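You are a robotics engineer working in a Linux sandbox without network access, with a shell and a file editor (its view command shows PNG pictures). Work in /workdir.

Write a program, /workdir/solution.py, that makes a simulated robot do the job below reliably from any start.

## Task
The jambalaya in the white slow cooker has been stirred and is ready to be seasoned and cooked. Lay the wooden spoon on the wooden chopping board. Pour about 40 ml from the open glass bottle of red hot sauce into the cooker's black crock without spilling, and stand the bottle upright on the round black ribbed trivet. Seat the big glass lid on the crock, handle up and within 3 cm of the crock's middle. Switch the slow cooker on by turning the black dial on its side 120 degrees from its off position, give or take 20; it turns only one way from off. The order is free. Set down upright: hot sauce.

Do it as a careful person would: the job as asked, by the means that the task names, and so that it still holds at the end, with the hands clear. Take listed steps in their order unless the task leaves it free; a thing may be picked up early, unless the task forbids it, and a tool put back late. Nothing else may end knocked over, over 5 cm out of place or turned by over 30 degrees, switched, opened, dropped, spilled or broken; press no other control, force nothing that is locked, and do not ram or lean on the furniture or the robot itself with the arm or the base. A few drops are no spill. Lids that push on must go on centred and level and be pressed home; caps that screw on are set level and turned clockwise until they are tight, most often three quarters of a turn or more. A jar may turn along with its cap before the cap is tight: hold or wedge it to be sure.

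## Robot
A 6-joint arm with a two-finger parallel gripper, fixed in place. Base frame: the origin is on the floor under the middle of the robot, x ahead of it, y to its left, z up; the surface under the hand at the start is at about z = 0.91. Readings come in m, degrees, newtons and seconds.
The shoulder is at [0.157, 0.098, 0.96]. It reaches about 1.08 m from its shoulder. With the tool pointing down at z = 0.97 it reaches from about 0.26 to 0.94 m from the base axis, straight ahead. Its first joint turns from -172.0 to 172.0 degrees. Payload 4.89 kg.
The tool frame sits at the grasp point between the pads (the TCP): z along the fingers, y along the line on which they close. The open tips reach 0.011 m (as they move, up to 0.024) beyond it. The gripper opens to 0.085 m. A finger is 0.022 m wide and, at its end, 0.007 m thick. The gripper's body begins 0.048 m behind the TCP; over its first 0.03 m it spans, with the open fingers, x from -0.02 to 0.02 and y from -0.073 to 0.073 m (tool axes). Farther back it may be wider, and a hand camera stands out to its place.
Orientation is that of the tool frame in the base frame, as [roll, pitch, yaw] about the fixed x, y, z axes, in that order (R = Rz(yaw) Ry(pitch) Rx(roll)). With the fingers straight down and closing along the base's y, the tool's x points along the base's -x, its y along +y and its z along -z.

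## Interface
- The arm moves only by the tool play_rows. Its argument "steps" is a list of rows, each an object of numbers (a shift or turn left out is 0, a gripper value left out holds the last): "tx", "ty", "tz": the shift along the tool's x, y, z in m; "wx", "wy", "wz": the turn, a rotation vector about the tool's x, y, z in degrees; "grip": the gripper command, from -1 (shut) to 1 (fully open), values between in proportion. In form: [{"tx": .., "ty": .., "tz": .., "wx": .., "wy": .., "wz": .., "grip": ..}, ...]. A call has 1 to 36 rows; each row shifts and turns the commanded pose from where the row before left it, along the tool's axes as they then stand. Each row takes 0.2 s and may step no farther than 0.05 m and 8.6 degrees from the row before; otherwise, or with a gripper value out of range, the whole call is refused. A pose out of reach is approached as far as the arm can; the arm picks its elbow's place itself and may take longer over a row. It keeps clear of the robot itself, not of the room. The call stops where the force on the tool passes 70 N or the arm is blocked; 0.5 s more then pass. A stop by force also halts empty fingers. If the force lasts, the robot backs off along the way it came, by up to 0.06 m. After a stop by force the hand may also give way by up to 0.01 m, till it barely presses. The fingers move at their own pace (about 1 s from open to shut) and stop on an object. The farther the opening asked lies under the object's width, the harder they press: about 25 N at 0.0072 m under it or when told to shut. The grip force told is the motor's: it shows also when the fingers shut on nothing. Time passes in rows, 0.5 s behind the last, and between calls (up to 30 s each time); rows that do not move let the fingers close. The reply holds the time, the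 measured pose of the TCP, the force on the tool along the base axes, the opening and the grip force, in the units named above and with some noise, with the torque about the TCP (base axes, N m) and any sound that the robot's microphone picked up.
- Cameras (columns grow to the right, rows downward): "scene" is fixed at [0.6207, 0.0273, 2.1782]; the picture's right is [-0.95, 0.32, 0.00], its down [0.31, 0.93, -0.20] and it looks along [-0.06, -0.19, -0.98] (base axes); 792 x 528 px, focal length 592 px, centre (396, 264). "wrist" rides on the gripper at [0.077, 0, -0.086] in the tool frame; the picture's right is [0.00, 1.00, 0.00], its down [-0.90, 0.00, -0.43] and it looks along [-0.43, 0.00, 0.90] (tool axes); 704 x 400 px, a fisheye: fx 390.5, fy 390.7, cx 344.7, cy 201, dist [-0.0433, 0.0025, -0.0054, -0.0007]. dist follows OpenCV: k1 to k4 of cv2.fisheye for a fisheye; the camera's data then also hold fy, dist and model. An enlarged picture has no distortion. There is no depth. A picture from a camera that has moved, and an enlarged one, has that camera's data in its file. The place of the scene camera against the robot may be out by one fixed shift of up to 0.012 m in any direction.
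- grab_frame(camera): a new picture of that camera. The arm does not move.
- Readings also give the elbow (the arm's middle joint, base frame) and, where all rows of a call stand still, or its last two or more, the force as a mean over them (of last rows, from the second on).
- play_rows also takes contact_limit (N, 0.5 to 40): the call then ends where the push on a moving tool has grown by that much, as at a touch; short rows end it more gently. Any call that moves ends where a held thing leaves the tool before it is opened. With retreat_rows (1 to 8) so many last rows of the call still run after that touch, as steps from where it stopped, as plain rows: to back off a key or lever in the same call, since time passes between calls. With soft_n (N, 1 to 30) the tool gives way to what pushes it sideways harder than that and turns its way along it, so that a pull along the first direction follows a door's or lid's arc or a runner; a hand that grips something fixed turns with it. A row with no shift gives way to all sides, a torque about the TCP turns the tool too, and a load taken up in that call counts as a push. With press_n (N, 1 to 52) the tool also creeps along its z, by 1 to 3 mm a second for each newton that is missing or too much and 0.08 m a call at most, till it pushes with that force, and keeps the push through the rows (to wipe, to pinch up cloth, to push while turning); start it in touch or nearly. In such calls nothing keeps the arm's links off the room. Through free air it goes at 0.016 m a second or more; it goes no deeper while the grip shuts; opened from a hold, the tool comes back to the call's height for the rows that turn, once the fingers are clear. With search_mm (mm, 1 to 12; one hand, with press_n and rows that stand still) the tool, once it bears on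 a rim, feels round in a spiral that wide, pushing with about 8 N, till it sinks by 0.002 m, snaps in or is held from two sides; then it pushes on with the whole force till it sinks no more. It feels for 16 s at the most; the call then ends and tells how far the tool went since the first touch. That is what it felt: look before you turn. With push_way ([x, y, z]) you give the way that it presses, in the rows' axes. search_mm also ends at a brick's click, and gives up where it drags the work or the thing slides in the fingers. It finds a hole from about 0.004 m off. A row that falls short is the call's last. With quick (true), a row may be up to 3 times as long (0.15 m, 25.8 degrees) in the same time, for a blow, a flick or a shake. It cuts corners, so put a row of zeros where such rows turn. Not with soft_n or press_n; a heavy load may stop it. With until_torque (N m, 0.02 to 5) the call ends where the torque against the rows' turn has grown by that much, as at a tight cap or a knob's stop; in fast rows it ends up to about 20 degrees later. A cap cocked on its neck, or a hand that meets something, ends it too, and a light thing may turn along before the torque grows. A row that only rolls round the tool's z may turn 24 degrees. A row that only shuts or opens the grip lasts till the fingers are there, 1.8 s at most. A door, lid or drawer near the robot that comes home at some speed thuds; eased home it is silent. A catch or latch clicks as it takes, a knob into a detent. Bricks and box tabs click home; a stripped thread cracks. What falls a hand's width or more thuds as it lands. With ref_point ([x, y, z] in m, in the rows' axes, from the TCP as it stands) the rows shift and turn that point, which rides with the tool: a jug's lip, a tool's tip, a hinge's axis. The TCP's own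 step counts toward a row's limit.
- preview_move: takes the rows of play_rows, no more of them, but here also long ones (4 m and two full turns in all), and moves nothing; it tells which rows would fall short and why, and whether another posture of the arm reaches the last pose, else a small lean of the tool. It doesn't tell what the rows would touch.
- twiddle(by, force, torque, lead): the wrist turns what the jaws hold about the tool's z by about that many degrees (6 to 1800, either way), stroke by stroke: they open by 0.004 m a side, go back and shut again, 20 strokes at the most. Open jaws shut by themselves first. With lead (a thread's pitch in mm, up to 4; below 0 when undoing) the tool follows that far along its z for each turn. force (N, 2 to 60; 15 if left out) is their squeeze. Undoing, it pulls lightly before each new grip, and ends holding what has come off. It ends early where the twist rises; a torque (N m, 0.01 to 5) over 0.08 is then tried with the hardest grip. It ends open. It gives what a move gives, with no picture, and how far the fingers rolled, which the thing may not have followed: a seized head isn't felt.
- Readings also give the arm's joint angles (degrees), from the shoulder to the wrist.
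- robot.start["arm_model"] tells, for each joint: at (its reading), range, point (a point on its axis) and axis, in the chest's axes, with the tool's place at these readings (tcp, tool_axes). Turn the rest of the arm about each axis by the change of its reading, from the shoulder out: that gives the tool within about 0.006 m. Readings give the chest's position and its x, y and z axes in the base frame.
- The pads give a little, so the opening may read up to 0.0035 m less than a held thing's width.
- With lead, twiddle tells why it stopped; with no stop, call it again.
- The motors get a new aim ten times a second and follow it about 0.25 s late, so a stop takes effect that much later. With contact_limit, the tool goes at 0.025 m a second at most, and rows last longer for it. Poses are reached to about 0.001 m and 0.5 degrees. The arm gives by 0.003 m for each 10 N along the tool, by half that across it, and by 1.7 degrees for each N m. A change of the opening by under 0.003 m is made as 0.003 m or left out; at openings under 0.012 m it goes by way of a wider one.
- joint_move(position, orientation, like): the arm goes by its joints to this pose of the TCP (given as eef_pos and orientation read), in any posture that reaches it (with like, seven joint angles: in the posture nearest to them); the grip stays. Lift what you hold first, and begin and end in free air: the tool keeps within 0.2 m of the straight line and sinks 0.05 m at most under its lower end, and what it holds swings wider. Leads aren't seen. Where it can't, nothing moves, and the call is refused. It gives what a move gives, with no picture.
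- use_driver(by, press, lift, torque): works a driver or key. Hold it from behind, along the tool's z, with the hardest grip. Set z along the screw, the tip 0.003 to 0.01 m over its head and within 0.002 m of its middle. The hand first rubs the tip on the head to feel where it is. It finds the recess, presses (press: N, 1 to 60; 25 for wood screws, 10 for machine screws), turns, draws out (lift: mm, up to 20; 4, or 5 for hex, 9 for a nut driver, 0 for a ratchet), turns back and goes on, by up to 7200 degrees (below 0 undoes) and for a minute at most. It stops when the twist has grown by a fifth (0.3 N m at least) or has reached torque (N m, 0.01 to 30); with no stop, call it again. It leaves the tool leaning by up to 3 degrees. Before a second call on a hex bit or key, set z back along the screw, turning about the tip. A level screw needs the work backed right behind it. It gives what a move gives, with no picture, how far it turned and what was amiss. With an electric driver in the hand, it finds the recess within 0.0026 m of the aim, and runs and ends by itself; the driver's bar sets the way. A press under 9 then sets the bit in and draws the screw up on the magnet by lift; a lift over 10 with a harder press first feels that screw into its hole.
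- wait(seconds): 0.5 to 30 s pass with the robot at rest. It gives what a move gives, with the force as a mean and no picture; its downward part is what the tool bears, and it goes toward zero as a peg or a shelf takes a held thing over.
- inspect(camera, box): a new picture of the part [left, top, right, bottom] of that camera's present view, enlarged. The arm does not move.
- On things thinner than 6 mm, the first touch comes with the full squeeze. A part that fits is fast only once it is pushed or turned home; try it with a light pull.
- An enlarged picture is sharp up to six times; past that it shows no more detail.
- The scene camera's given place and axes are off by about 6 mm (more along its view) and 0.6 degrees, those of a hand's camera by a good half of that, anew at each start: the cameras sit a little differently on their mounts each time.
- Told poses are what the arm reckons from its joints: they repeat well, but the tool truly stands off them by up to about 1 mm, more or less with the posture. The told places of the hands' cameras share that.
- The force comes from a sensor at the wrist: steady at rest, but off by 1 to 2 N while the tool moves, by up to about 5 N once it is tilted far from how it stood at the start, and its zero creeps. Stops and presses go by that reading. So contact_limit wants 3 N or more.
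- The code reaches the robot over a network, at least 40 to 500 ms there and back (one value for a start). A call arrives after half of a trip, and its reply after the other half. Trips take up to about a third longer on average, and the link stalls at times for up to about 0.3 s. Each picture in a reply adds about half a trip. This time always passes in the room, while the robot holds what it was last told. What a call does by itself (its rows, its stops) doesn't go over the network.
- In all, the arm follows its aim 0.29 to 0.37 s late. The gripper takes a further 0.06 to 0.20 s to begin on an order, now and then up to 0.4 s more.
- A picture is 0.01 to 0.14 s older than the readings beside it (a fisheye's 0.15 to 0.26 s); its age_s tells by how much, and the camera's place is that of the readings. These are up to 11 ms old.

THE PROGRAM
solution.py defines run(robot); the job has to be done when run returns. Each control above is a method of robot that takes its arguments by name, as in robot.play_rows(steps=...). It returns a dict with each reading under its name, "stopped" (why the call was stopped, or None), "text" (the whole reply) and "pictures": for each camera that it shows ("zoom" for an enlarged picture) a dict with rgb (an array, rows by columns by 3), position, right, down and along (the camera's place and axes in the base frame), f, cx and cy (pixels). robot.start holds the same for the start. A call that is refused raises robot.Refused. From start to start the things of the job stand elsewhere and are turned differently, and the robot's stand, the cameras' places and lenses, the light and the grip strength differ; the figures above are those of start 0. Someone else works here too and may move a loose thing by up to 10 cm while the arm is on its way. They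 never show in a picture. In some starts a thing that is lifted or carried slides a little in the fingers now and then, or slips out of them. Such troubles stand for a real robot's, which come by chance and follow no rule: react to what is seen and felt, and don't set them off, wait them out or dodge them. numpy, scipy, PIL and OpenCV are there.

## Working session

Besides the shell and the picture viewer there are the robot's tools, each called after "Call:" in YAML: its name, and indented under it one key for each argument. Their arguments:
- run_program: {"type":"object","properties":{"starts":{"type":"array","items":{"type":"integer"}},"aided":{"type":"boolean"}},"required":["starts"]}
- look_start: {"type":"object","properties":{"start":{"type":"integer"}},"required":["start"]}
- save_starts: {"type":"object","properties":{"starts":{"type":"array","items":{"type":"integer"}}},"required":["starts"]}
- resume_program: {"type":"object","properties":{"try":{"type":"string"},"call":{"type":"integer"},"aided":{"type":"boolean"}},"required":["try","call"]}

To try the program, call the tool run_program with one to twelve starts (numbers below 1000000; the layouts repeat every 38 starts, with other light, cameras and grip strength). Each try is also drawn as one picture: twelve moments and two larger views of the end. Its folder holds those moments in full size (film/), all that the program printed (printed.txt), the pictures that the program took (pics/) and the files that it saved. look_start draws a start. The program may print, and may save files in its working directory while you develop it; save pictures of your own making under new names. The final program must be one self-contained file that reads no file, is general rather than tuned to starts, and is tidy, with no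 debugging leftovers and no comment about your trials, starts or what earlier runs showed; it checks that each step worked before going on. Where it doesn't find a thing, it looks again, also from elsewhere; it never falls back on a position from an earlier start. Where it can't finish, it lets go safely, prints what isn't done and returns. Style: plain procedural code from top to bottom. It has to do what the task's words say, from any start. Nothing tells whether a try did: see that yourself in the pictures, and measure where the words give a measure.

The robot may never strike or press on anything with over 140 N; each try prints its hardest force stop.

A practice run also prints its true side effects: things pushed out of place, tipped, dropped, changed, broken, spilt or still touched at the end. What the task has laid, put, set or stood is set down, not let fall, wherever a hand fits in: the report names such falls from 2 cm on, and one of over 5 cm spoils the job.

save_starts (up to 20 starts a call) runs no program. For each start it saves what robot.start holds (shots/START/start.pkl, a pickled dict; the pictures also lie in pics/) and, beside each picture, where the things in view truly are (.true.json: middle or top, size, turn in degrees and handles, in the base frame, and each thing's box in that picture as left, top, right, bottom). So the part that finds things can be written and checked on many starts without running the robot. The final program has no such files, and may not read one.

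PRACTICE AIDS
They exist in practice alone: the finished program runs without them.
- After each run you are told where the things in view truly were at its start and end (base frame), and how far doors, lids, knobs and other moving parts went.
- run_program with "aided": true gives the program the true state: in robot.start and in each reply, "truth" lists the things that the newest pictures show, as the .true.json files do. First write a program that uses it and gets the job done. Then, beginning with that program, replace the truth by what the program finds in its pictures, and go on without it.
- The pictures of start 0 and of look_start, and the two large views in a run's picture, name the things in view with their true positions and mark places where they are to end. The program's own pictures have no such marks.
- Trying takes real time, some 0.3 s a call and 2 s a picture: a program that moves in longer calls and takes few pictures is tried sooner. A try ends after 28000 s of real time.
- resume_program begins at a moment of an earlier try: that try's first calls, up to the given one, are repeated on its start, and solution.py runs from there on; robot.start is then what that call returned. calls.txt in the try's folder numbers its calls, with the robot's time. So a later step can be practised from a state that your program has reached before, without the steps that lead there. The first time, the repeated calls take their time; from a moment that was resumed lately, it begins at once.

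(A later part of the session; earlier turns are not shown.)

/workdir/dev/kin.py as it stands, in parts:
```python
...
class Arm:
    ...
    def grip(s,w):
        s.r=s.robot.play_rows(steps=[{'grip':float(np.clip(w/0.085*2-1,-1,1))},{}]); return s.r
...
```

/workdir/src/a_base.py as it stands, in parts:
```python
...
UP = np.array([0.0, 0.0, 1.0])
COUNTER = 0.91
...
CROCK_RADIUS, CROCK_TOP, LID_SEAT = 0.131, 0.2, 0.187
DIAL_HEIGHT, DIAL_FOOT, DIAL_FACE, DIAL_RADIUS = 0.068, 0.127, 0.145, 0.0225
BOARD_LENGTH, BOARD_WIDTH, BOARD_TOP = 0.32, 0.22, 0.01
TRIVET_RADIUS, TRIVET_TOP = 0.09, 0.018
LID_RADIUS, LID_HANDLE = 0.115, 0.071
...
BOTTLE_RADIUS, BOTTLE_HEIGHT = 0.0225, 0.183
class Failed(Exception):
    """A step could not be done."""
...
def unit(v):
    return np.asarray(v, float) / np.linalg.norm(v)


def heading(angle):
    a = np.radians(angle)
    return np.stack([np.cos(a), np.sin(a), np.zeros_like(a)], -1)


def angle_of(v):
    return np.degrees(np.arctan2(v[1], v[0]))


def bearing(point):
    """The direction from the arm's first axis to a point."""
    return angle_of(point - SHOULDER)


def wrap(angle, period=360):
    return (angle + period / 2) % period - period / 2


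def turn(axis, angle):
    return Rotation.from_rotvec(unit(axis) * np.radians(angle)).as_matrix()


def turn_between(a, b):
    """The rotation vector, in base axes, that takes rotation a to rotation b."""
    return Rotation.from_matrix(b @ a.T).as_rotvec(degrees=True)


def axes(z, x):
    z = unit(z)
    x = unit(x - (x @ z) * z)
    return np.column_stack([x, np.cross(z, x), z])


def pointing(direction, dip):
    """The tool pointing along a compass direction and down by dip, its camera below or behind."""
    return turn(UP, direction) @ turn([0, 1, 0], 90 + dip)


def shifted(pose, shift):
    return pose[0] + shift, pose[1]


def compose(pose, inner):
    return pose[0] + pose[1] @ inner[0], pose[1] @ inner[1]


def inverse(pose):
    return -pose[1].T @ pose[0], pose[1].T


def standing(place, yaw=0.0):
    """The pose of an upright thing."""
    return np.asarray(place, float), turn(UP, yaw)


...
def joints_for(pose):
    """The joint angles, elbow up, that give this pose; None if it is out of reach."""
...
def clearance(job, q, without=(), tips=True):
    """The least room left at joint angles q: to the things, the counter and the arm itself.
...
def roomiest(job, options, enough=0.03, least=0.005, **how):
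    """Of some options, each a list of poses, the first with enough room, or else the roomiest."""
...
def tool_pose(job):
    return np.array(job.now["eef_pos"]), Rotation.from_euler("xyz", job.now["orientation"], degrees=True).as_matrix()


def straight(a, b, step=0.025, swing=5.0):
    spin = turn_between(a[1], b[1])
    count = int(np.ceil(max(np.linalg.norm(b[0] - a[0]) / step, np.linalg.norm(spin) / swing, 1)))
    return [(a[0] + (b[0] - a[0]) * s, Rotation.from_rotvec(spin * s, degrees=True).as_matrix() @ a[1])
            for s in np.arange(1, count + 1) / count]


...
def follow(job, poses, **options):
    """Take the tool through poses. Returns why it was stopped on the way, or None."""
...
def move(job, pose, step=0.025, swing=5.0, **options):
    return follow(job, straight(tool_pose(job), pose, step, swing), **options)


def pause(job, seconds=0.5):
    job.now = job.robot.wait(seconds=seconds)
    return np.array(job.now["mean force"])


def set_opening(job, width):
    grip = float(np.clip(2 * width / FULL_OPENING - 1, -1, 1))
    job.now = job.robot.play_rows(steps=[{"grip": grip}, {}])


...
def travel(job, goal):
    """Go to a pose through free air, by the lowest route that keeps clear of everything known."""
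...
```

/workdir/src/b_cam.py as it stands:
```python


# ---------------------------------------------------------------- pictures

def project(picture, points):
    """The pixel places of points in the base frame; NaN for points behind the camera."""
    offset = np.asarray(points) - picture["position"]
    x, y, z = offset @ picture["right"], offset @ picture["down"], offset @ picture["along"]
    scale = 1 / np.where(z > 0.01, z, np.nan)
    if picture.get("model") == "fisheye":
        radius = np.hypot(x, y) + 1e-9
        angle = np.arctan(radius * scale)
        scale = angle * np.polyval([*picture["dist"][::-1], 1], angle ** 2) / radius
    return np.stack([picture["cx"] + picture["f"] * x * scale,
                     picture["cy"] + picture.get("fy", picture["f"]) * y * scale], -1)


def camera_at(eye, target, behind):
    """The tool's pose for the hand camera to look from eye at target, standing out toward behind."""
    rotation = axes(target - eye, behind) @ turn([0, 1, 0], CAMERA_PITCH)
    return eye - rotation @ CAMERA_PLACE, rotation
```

View /workdir/view/s0.png

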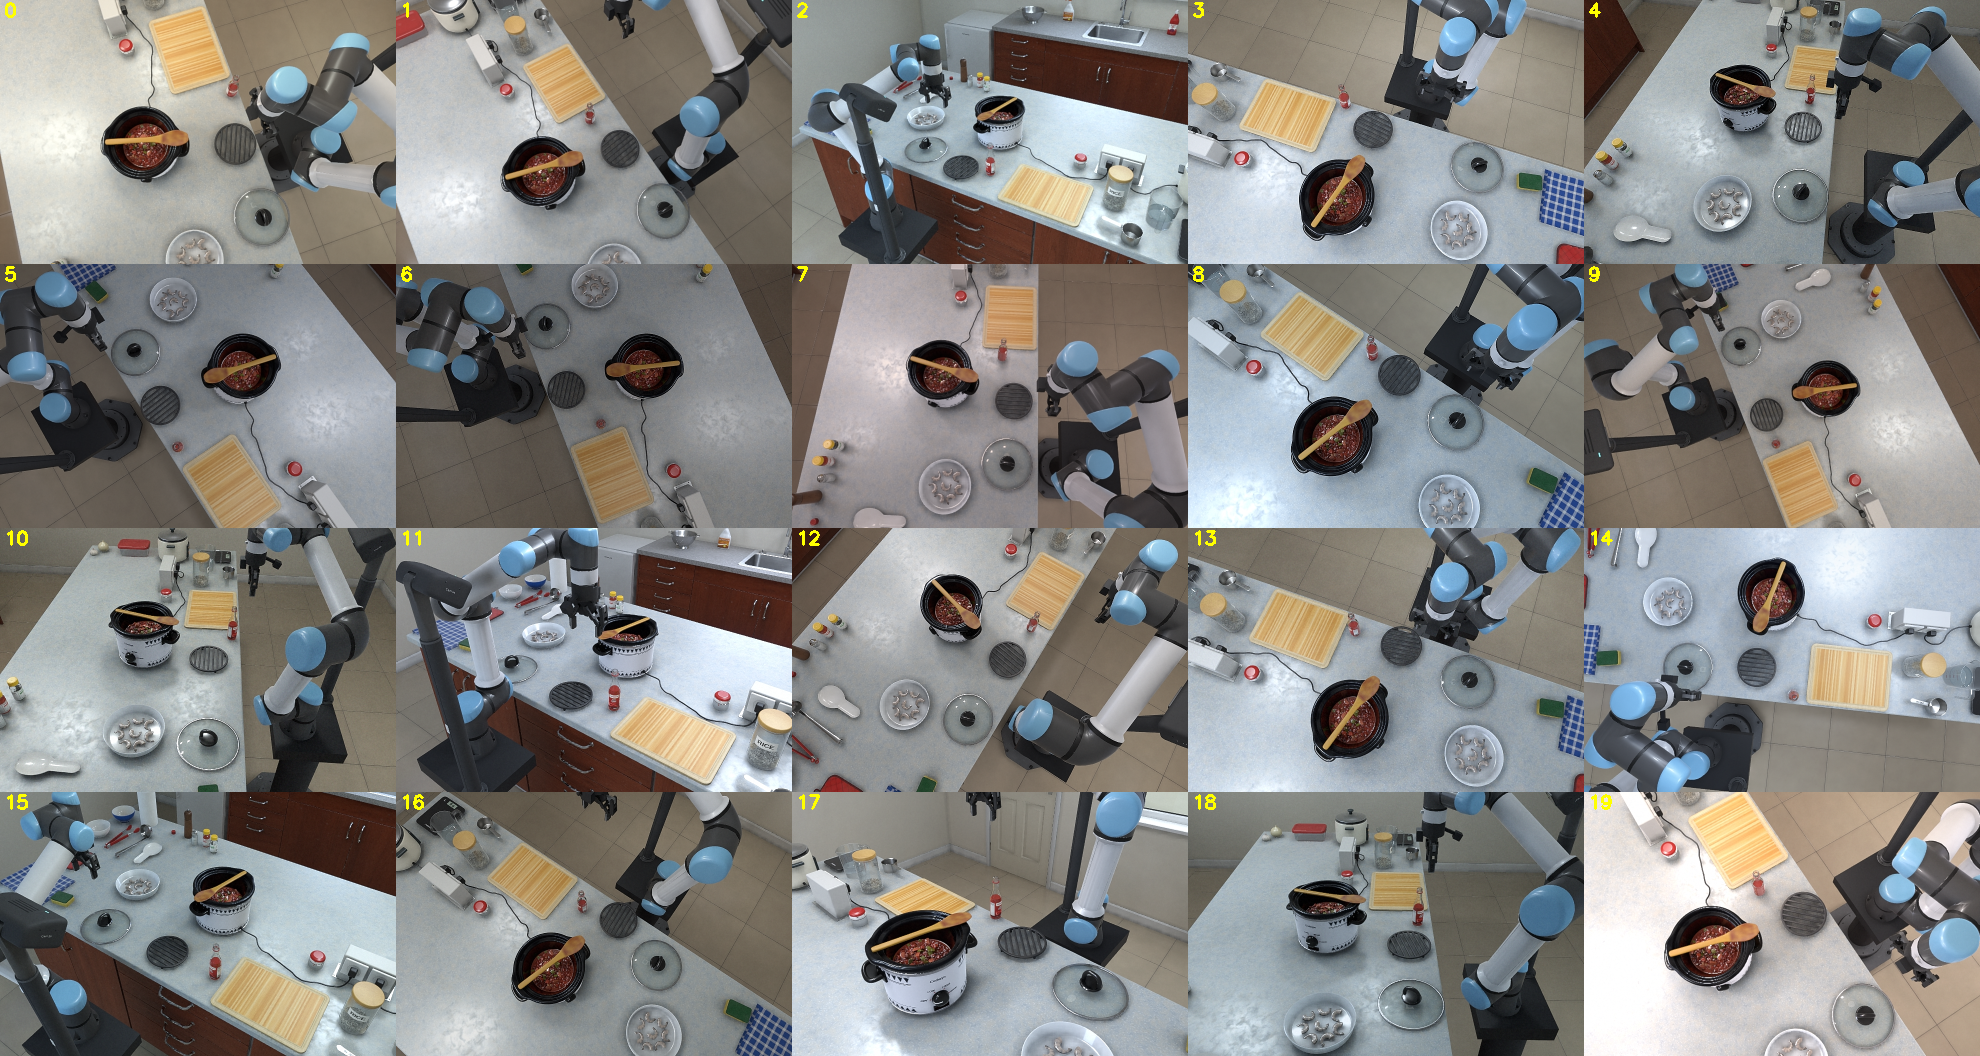

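View /workdir/view/s1.png

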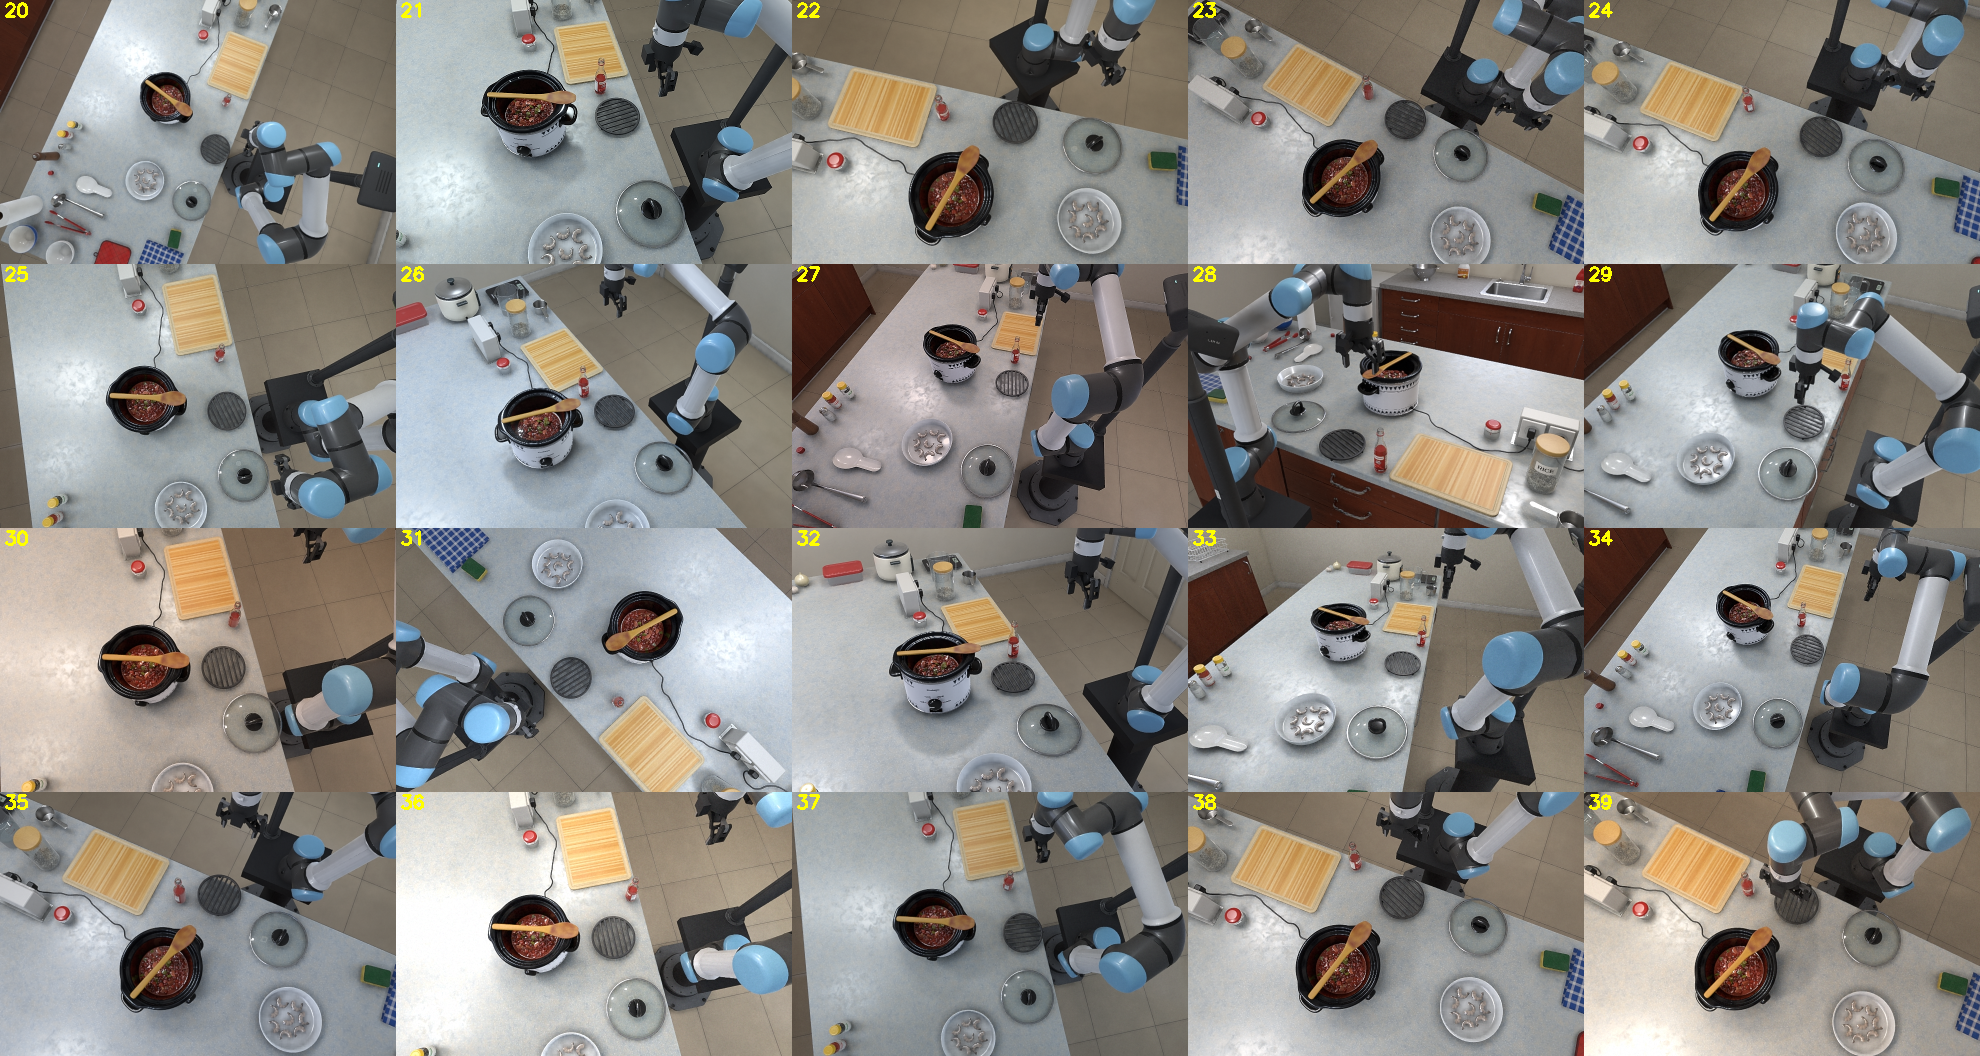

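```bash
cd /workdir && cat > dev/spy.py <<'E'


# ---------------------------------------------------------------- development only: logging against the truth
import pickle
NAMES={'stoneware crock':'crock','bamboo spoon':'spoon','chopping board':'board','hot sauce bottle':'bottle','trivet':'trivet','glass lid':'lid','heat dial':'dial'}
class Spy:
    def __init__(s,robot):
        s.robot=robot; s.Refused=robot.Refused; s.start=robot.start; s.T={}; s.calls=[]; s.pics=[]; s.n=0; s.tag=''; s.last={}; s.now=robot.start; s.job=None
        s.take('start',robot.start)
    def take(s,name,r):
        for t in r.get('truth',[]) or []:
            if t['name'] in NAMES: s.T[NAMES[t['name']]]={**s.T.get(NAMES[t['name']],{}),**t}
        if 'eef_pos' in r: s.now=r
        now={k:v for k,v in s.now.items() if k not in('pictures','truth','arm_model','text')}
        s.calls.append((s.n,name,now,dict(s.T)))
        st=s.job and {k:pickle.loads(pickle.dumps(v)) for k,v in vars(s.job).items() if k not in('robot','now')}
        for cam,c in (r.get('pictures') or {}).items(): s.pics.append((s.tag+':'+cam,c,dict(s.T),now,s.n,st))
        tcp=np.array(now['eef_pos']); R=Rotation.from_euler('xyz',now['orientation'],degrees=True).as_matrix()
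        for k,t in s.T.items():
            if k=='dial': continue
            p=np.array(t.get('centre',t.get('top'))); rel=R.T@(p-tcp); held=now['gripper_force']>5 and now['opening']>0.004 and np.linalg.norm(rel)<0.08
            if k in s.last:
                p0,rel0,held0,t0=s.last[k]
                if held and held0:
                    if np.linalg.norm(rel-rel0)>0.0035: print(f'   !! call {s.n} t={now["time_s"]} {k} SLID in hand',(rel-rel0).round(4),'tilt',t.get('tilt'))
                elif np.linalg.norm(p-p0)>0.0035 and not (held and not held0 and np.linalg.norm(p-p0)<0.01): print(f'   !! call {s.n} t={now["time_s"]} {name} {k} MOVED',p0,'->',p,'yaw',t0['yaw'],t['yaw'],'tilt',t.get('tilt'),'held',held0,held,'tcp',tcp,'dist %.3f'%np.linalg.norm(tcp-p0))
            s.last[k]=(p,rel,held,t)
        if r.get('heard'): print(f'   .. call {s.n} heard',r['heard'])
        s.n+=1
    def __getattr__(s,name):
        f=getattr(s.robot,name)
        def g(**kw):
            r=f(**kw); s.take(name,r); return r
        return g
    def save(s):
        pickle.dump(s.pics,open('log.pkl','wb')); pickle.dump(s.calls,open('calls.pkl','wb'))
E
cat > dev/aided2.py <<'E'

def snap(job,tag,camera='wrist',box=None):
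    pause(job); job.robot.tag=tag
    r=job.robot.grab_frame(camera=camera) if box is None else job.robot.inspect(camera=camera,box=box)
    use(job)
def use(job):
    for k,t in job.robot.T.items():
        if k=='dial': continue
        p=np.array(t.get('centre',t.get('top'))); p[2]=t['foot_top_z'][0] if k in('spoon','bottle','lid') else COUNTER
        job.things[k]=standing(p,t['yaw'])
def say(job,tag): print(tag,job.robot.n,job.now['time_s'],np.round(job.now['eef_pos'],4),job.now['ft_force'],job.now['opening'],job.now['gripper_force'],(job.now['stopped'] or '')[:90])
def grab(job,name,load):
    set_opening(job,0); say(job,'closed '+name); use(job)
    job.holding=name; job.grip=compose(inverse(tool_pose(job)),job.things[name])
    load=np.array(load,float); job.load=np.column_stack([job.grip[0]+load[:,:3]@job.grip[1].T,load[:,3]]); held(job)
def held(job):
    if job.now['opening']<0.005 or job.now['gripper_force']<5:
        say(job,'LOST'); job.holding=None; job.load=np.zeros((0,4)); snap(job,'lost'); snap(job,'lost','scene'); set_opening(job,0.085); move(job,shifted(tool_pose(job),UP*0.05)); raise Failed('lost')
def release(job,w):
    set_opening(job,w); job.things[job.holding]=compose(tool_pose(job),job.grip); job.holding=None; job.load=np.zeros((0,4))
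def views(target,dists,elevs,dirs):
    return [[camera_at(target-heading(a)*d*np.cos(np.radians(e))+UP*d*np.sin(np.radians(e)),target,-heading(a)-UP)] for d in dists for e in elevs for a in dirs]
def do_spoon(job):
    c=job.things['crock'][0]+UP*CROCK_TOP; b=bearing(c)
    travel(job,roomiest(job,views(c-heading(b)*0.035,[0.36,0.33,0.3],[65,58,50],[b]))[0]); snap(job,'crock')
    for k in range(2):
        p,R=job.things['spoon']; g=p+R[:,0]*0.02; a=b+wrap(angle_of(R[:,0])-b,180)
        poses=roomiest(job,[[(g+UP*0.017+UP*0.09,pointing(a,d)),(g+UP*0.017,pointing(a,d))] for d in (90,80,70)],without=['crock'],tips=False)
        if k==0: travel(job,poses[0]); snap(job,'spoonpre')
    set_opening(job,0.06); move(job,poses[0]); move(job,poses[1],0.01,contact_limit=8); say(job,'at spoon')
    grab(job,'spoon',[(x,0,0,0.03) for x in (-0.14,-0.07,0,0.07,0.13)])
    move(job,shifted(tool_pose(job),UP*0.07),0.01); say(job,'lifted'); snap(job,'spoonheld'); held(job)
    for k in range(2):
        p,R=job.things['board']
        opts=[compose(standing(p+UP*BOARD_TOP,angle_of(R[:,0])+f),inverse(job.grip)) for f in (0,180)]
        opts.sort(key=lambda o:np.linalg.norm(turn_between(tool_pose(job)[1],o[1])))
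        poses=roomiest(job,[[shifted(o,UP*0.2+o[1][:,0]*0.06),shifted(o,UP*0.2),o] for o in opts],tips=False)
        if k==0: travel(job,poses[0]); snap(job,'board'); snap(job,'board','scene'); held(job)
    move(job,poses[1]); move(job,shifted(poses[2],UP*0.025)); move(job,shifted(poses[2],-UP*0.01),0.003,contact_limit=5); say(job,'spoon down'); print(poses[2][0])
    release(job,0.05); move(job,poses[1]); set_opening(job,0.085); move(job,poses[0]); snap(job,'spoonlaid')
def pour_pose(job,a,tilt):
    c=job.things['crock'][0]; t=np.radians(tilt)
    grip_dir=angle_of(inverse(job.grip)[1][:,2])
    R=turn(heading(a),tilt)@turn(UP,a-grip_dir-5)
    mouth=c+heading(a-90)*-0.02+UP*(CROCK_TOP+0.09+0.2*max(np.cos(t),0)**1.5)
    return compose((mouth-R[:,2]*BOTTLE_HEIGHT,R),inverse(job.grip))
def take_bottle(job):
    snap(job,'scene','scene')
    for k in range(3):
        p=job.things['bottle'][0]; b=bearing(p); g=p+UP*0.088
        poses=roomiest(job,[[(g-heading(b+a)*0.15+UP*0.15,pointing(b+a,55)),(g-heading(b+a)*0.12+UP*0.04,pointing(b+a,30)),(g-heading(b+a)*0.05,pointing(b+a,30)),(g,pointing(b+a,30))] for a in (60,50,70,40,80,90,100,30,110,120)],without=['bottle'],tips=False,enough=0.025)
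        if k<2: travel(job,poses[k]); snap(job,['bottlefar','bottlepre'][k])
    move(job,poses[2]); move(job,poses[3],0.01,contact_limit=6); say(job,'at bottle')
    grab(job,'bottle',[(0,0,z,0.023) for z in (0.02,0.06,0.1,0.14,0.17)])
    move(job,shifted(tool_pose(job),UP*0.08),0.01); say(job,'lifted'); snap(job,'bottleheld'); held(job)
    pour(job); place_bottle(job)
def pour(job):
    b=bearing(job.things['crock'][0])
    opts={a:[pour_pose(job,b+a,t) for t in (0,30,60,80,95)] for a in (65,60,70,55,75,50,80,85,90)}
    best=roomiest(job,list(opts.values()),enough=0.02); a=b+[k for k in opts if opts[k] is best][0]; print('pour dir',a-b)
    travel(job,best[0]); snap(job,'p0'); held(job); now=0
    for t in TILTS:
        if t is None: snap(job,'z%g'%now,box=[145,0,545,400]); continue
        if t<0:
            print('   ',[float(pause(job,1.0)[2]) for i in range(int(-t))])
            continue
        follow(job,[pour_pose(job,a,x) for x in np.linspace(now,t,int(abs(t-now)/3)+2)[1:]]); now=t; say(job,'tilt %g'%t); held(job)
def place_bottle(job):
    for k in range(2):
        p=job.things['trivet'][0]+UP*TRIVET_TOP; b=bearing(p); gd=angle_of(inverse(job.grip)[1][:,2])
        opts=[compose(standing(p,b+a-gd),inverse(job.grip)) for a in (60,50,70,40,80,90,100,30,110,120)]
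        poses=roomiest(job,[[(o[0]+UP*0.1-unit(o[1][:,2]*[1,1,0])*0.12-o[1][:,1]*0.09,o[1]@turn([0,1,0],18)),shifted(o,UP*0.04),o] for o in opts],tips=False,enough=0.025)
        if k==0: travel(job,poses[0]); snap(job,'trivet'); snap(job,'trivet','scene'); held(job)
    move(job,poses[1]); move(job,shifted(poses[2],UP*0.015)); move(job,shifted(poses[2],-UP*0.01),0.003,contact_limit=5); say(job,'bottle down'); print(poses[2][0])
    release(job,0.085); back=-unit(poses[2][1][:,2]*[1,1,0])
    move(job,shifted(poses[2],back*0.06),0.01); move(job,shifted(poses[2],back*0.12+UP*0.04)); snap(job,'bottleput')
def do_lid(job):
    p=job.things['lid'][0]+UP*0.04; b=bearing(p)
    travel(job,roomiest(job,views(p,[0.3],[65,55],[b,b+30,b+60]))[0]); snap(job,'lid')
    for k in range(2):
        p,R=job.things['lid']; g=p+UP*(LID_HANDLE+0.003); a=b+wrap(angle_of(R[:,0])-b,180)
        poses=roomiest(job,[[(g+UP*0.1-heading(x)*0.04,pointing(x,d)),(g+UP*0.04,pointing(x,d)),(g,pointing(x,d))] for d in (70,75) for x in (a,a+180)],without=['lid'],tips=False)
        if k==0: travel(job,poses[0]); snap(job,'lidpre')
    set_opening(job,0.06); move(job,poses[1]); move(job,poses[2],0.01,contact_limit=8); say(job,'at lid')
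    grab(job,'lid',[(*(heading(a)[:2]*0.1),0.01,0.02) for a in range(0,360,30)]); f0=pause(job,1)
    move(job,shifted(tool_pose(job),UP*0.08),0.01); say(job,'lifted'); print(pause(job,1)-f0); snap(job,'lidheld'); held(job)
    p=job.things['crock'][0]+UP*LID_SEAT; b=bearing(p); gd=angle_of(inverse(job.grip)[1][:,2])
    opts=[compose(standing(p,b+a-gd),inverse(job.grip)) for a in (0,15,-15,30)]
    poses=roomiest(job,[[shifted(o,UP*0.06),o] for o in opts],tips=False)
    travel(job,poses[0]); snap(job,'lidover'); held(job)
    move(job,shifted(poses[1],UP*0.025)); move(job,shifted(poses[1],-UP*0.02),0.003,contact_limit=10); say(job,'lid down'); print(poses[1][0])
    release(job,0.06); job.covered=True; move(job,shifted(poses[1],UP*0.05),0.01); set_opening(job,0.085)
    c=job.things['crock'][0]+UP*CROCK_TOP
    travel(job,roomiest(job,views(c,[0.36,0.33,0.3],[65,58,50],[b]))[0]); snap(job,'lidput')
def dial_pose(D,n,tilt,az,cam,back=0):
    R=turn(-n,az)@axes(-n*np.cos(np.radians(tilt))-UP*np.sin(np.radians(tilt)),UP*cam)
    return D+n*back-R[:,2]*0.0,R
def do_dial(job):
    c=job.things['crock'][0]; n=heading(angle_of(job.things['crock'][1][:,0])-90); D=c+UP*DIAL_HEIGHT+n*DIAL_FOOT
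    travel(job,roomiest(job,views(D,[0.3,0.27],[40,50],[angle_of(-n)+a for a in (30,45,60)]))[0]); snap(job,'dial')
    stroke=30
    opts=[]
    for tilt in (20,15,25,10):
        for az in (10,20,15,0,30):
            for cam in (-1,1):
                tip=0.0205*np.cos(np.radians(tilt))+0.011*np.sin(np.radians(tilt))+0.002
                ps=[dial_pose(D+n*tip,n,tilt,az+x,cam) for x in (0,stroke/2,stroke)]
                ps=[(p+(R[:,2]-n*(R[:,2]@n))*-0.014,R) for p,R in ps]
                opts.append([shifted(ps[0],-ps[0][1][:,2]*0.06+UP*0.02)]+ps)
    poses=roomiest(job,opts,tips=False,enough=0.02); print([i for i,o in enumerate(opts) if o is poses],[joints_for(p).round() for p in poses],[clearance(job,joints_for(p),tips=False).round(3) for p in poses])
    travel(job,poses[0]); snap(job,'dialpre'); set_opening(job,0.06)
    move(job,shifted(poses[1],n*0.025),0.01); move(job,poses[1],0.005,contact_limit=8); say(job,'at dial')
    for k in range(4):
        f0=pause(job); set_opening(job,0); say(job,'closed'); print(pause(job)-f0,job.now['moment'])
        follow(job,straight(poses[1],poses[2],0.01,3)+straight(poses[2],poses[3],0.01,3)); say(job,'turned'); print(job.now['moment'])
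        set_opening(job,0.06); print(job.robot.T['dial']['now'])
        if k<3: follow(job,straight(poses[3],poses[2],0.01,5)+straight(poses[2],poses[1],0.01,5))
        if k==1: snap(job,'dialopen')
    move(job,shifted(poses[3],n*0.025),0.01); move(job,poses[0]); snap(job,'dialend')
TILTS=[None,60,None,72,None,78,-3,None,82,-5,None,86,-6,None,75,None,0,None]
def run(robot):
    robot=Spy(robot)
    job=SimpleNamespace(robot=robot,now=robot.start,things={},holding=None,load=np.zeros((0,4)),covered=False); robot.job=job; use(job)
    try:
        for step in (do_spoon,take_bottle,do_lid,do_dial):
            for attempt in range(2):
                try: step(job); break
                except Failed as e:
                    print('FAILED',step.__name__,e); use(job)
                    if job.holding: return
    finally: robot.save()
E
cat src/a_base.py src/b_cam.py dev/spy.py dev/aided2.py > solution.py && python -c "import solution"
```

```text
(no output)
```

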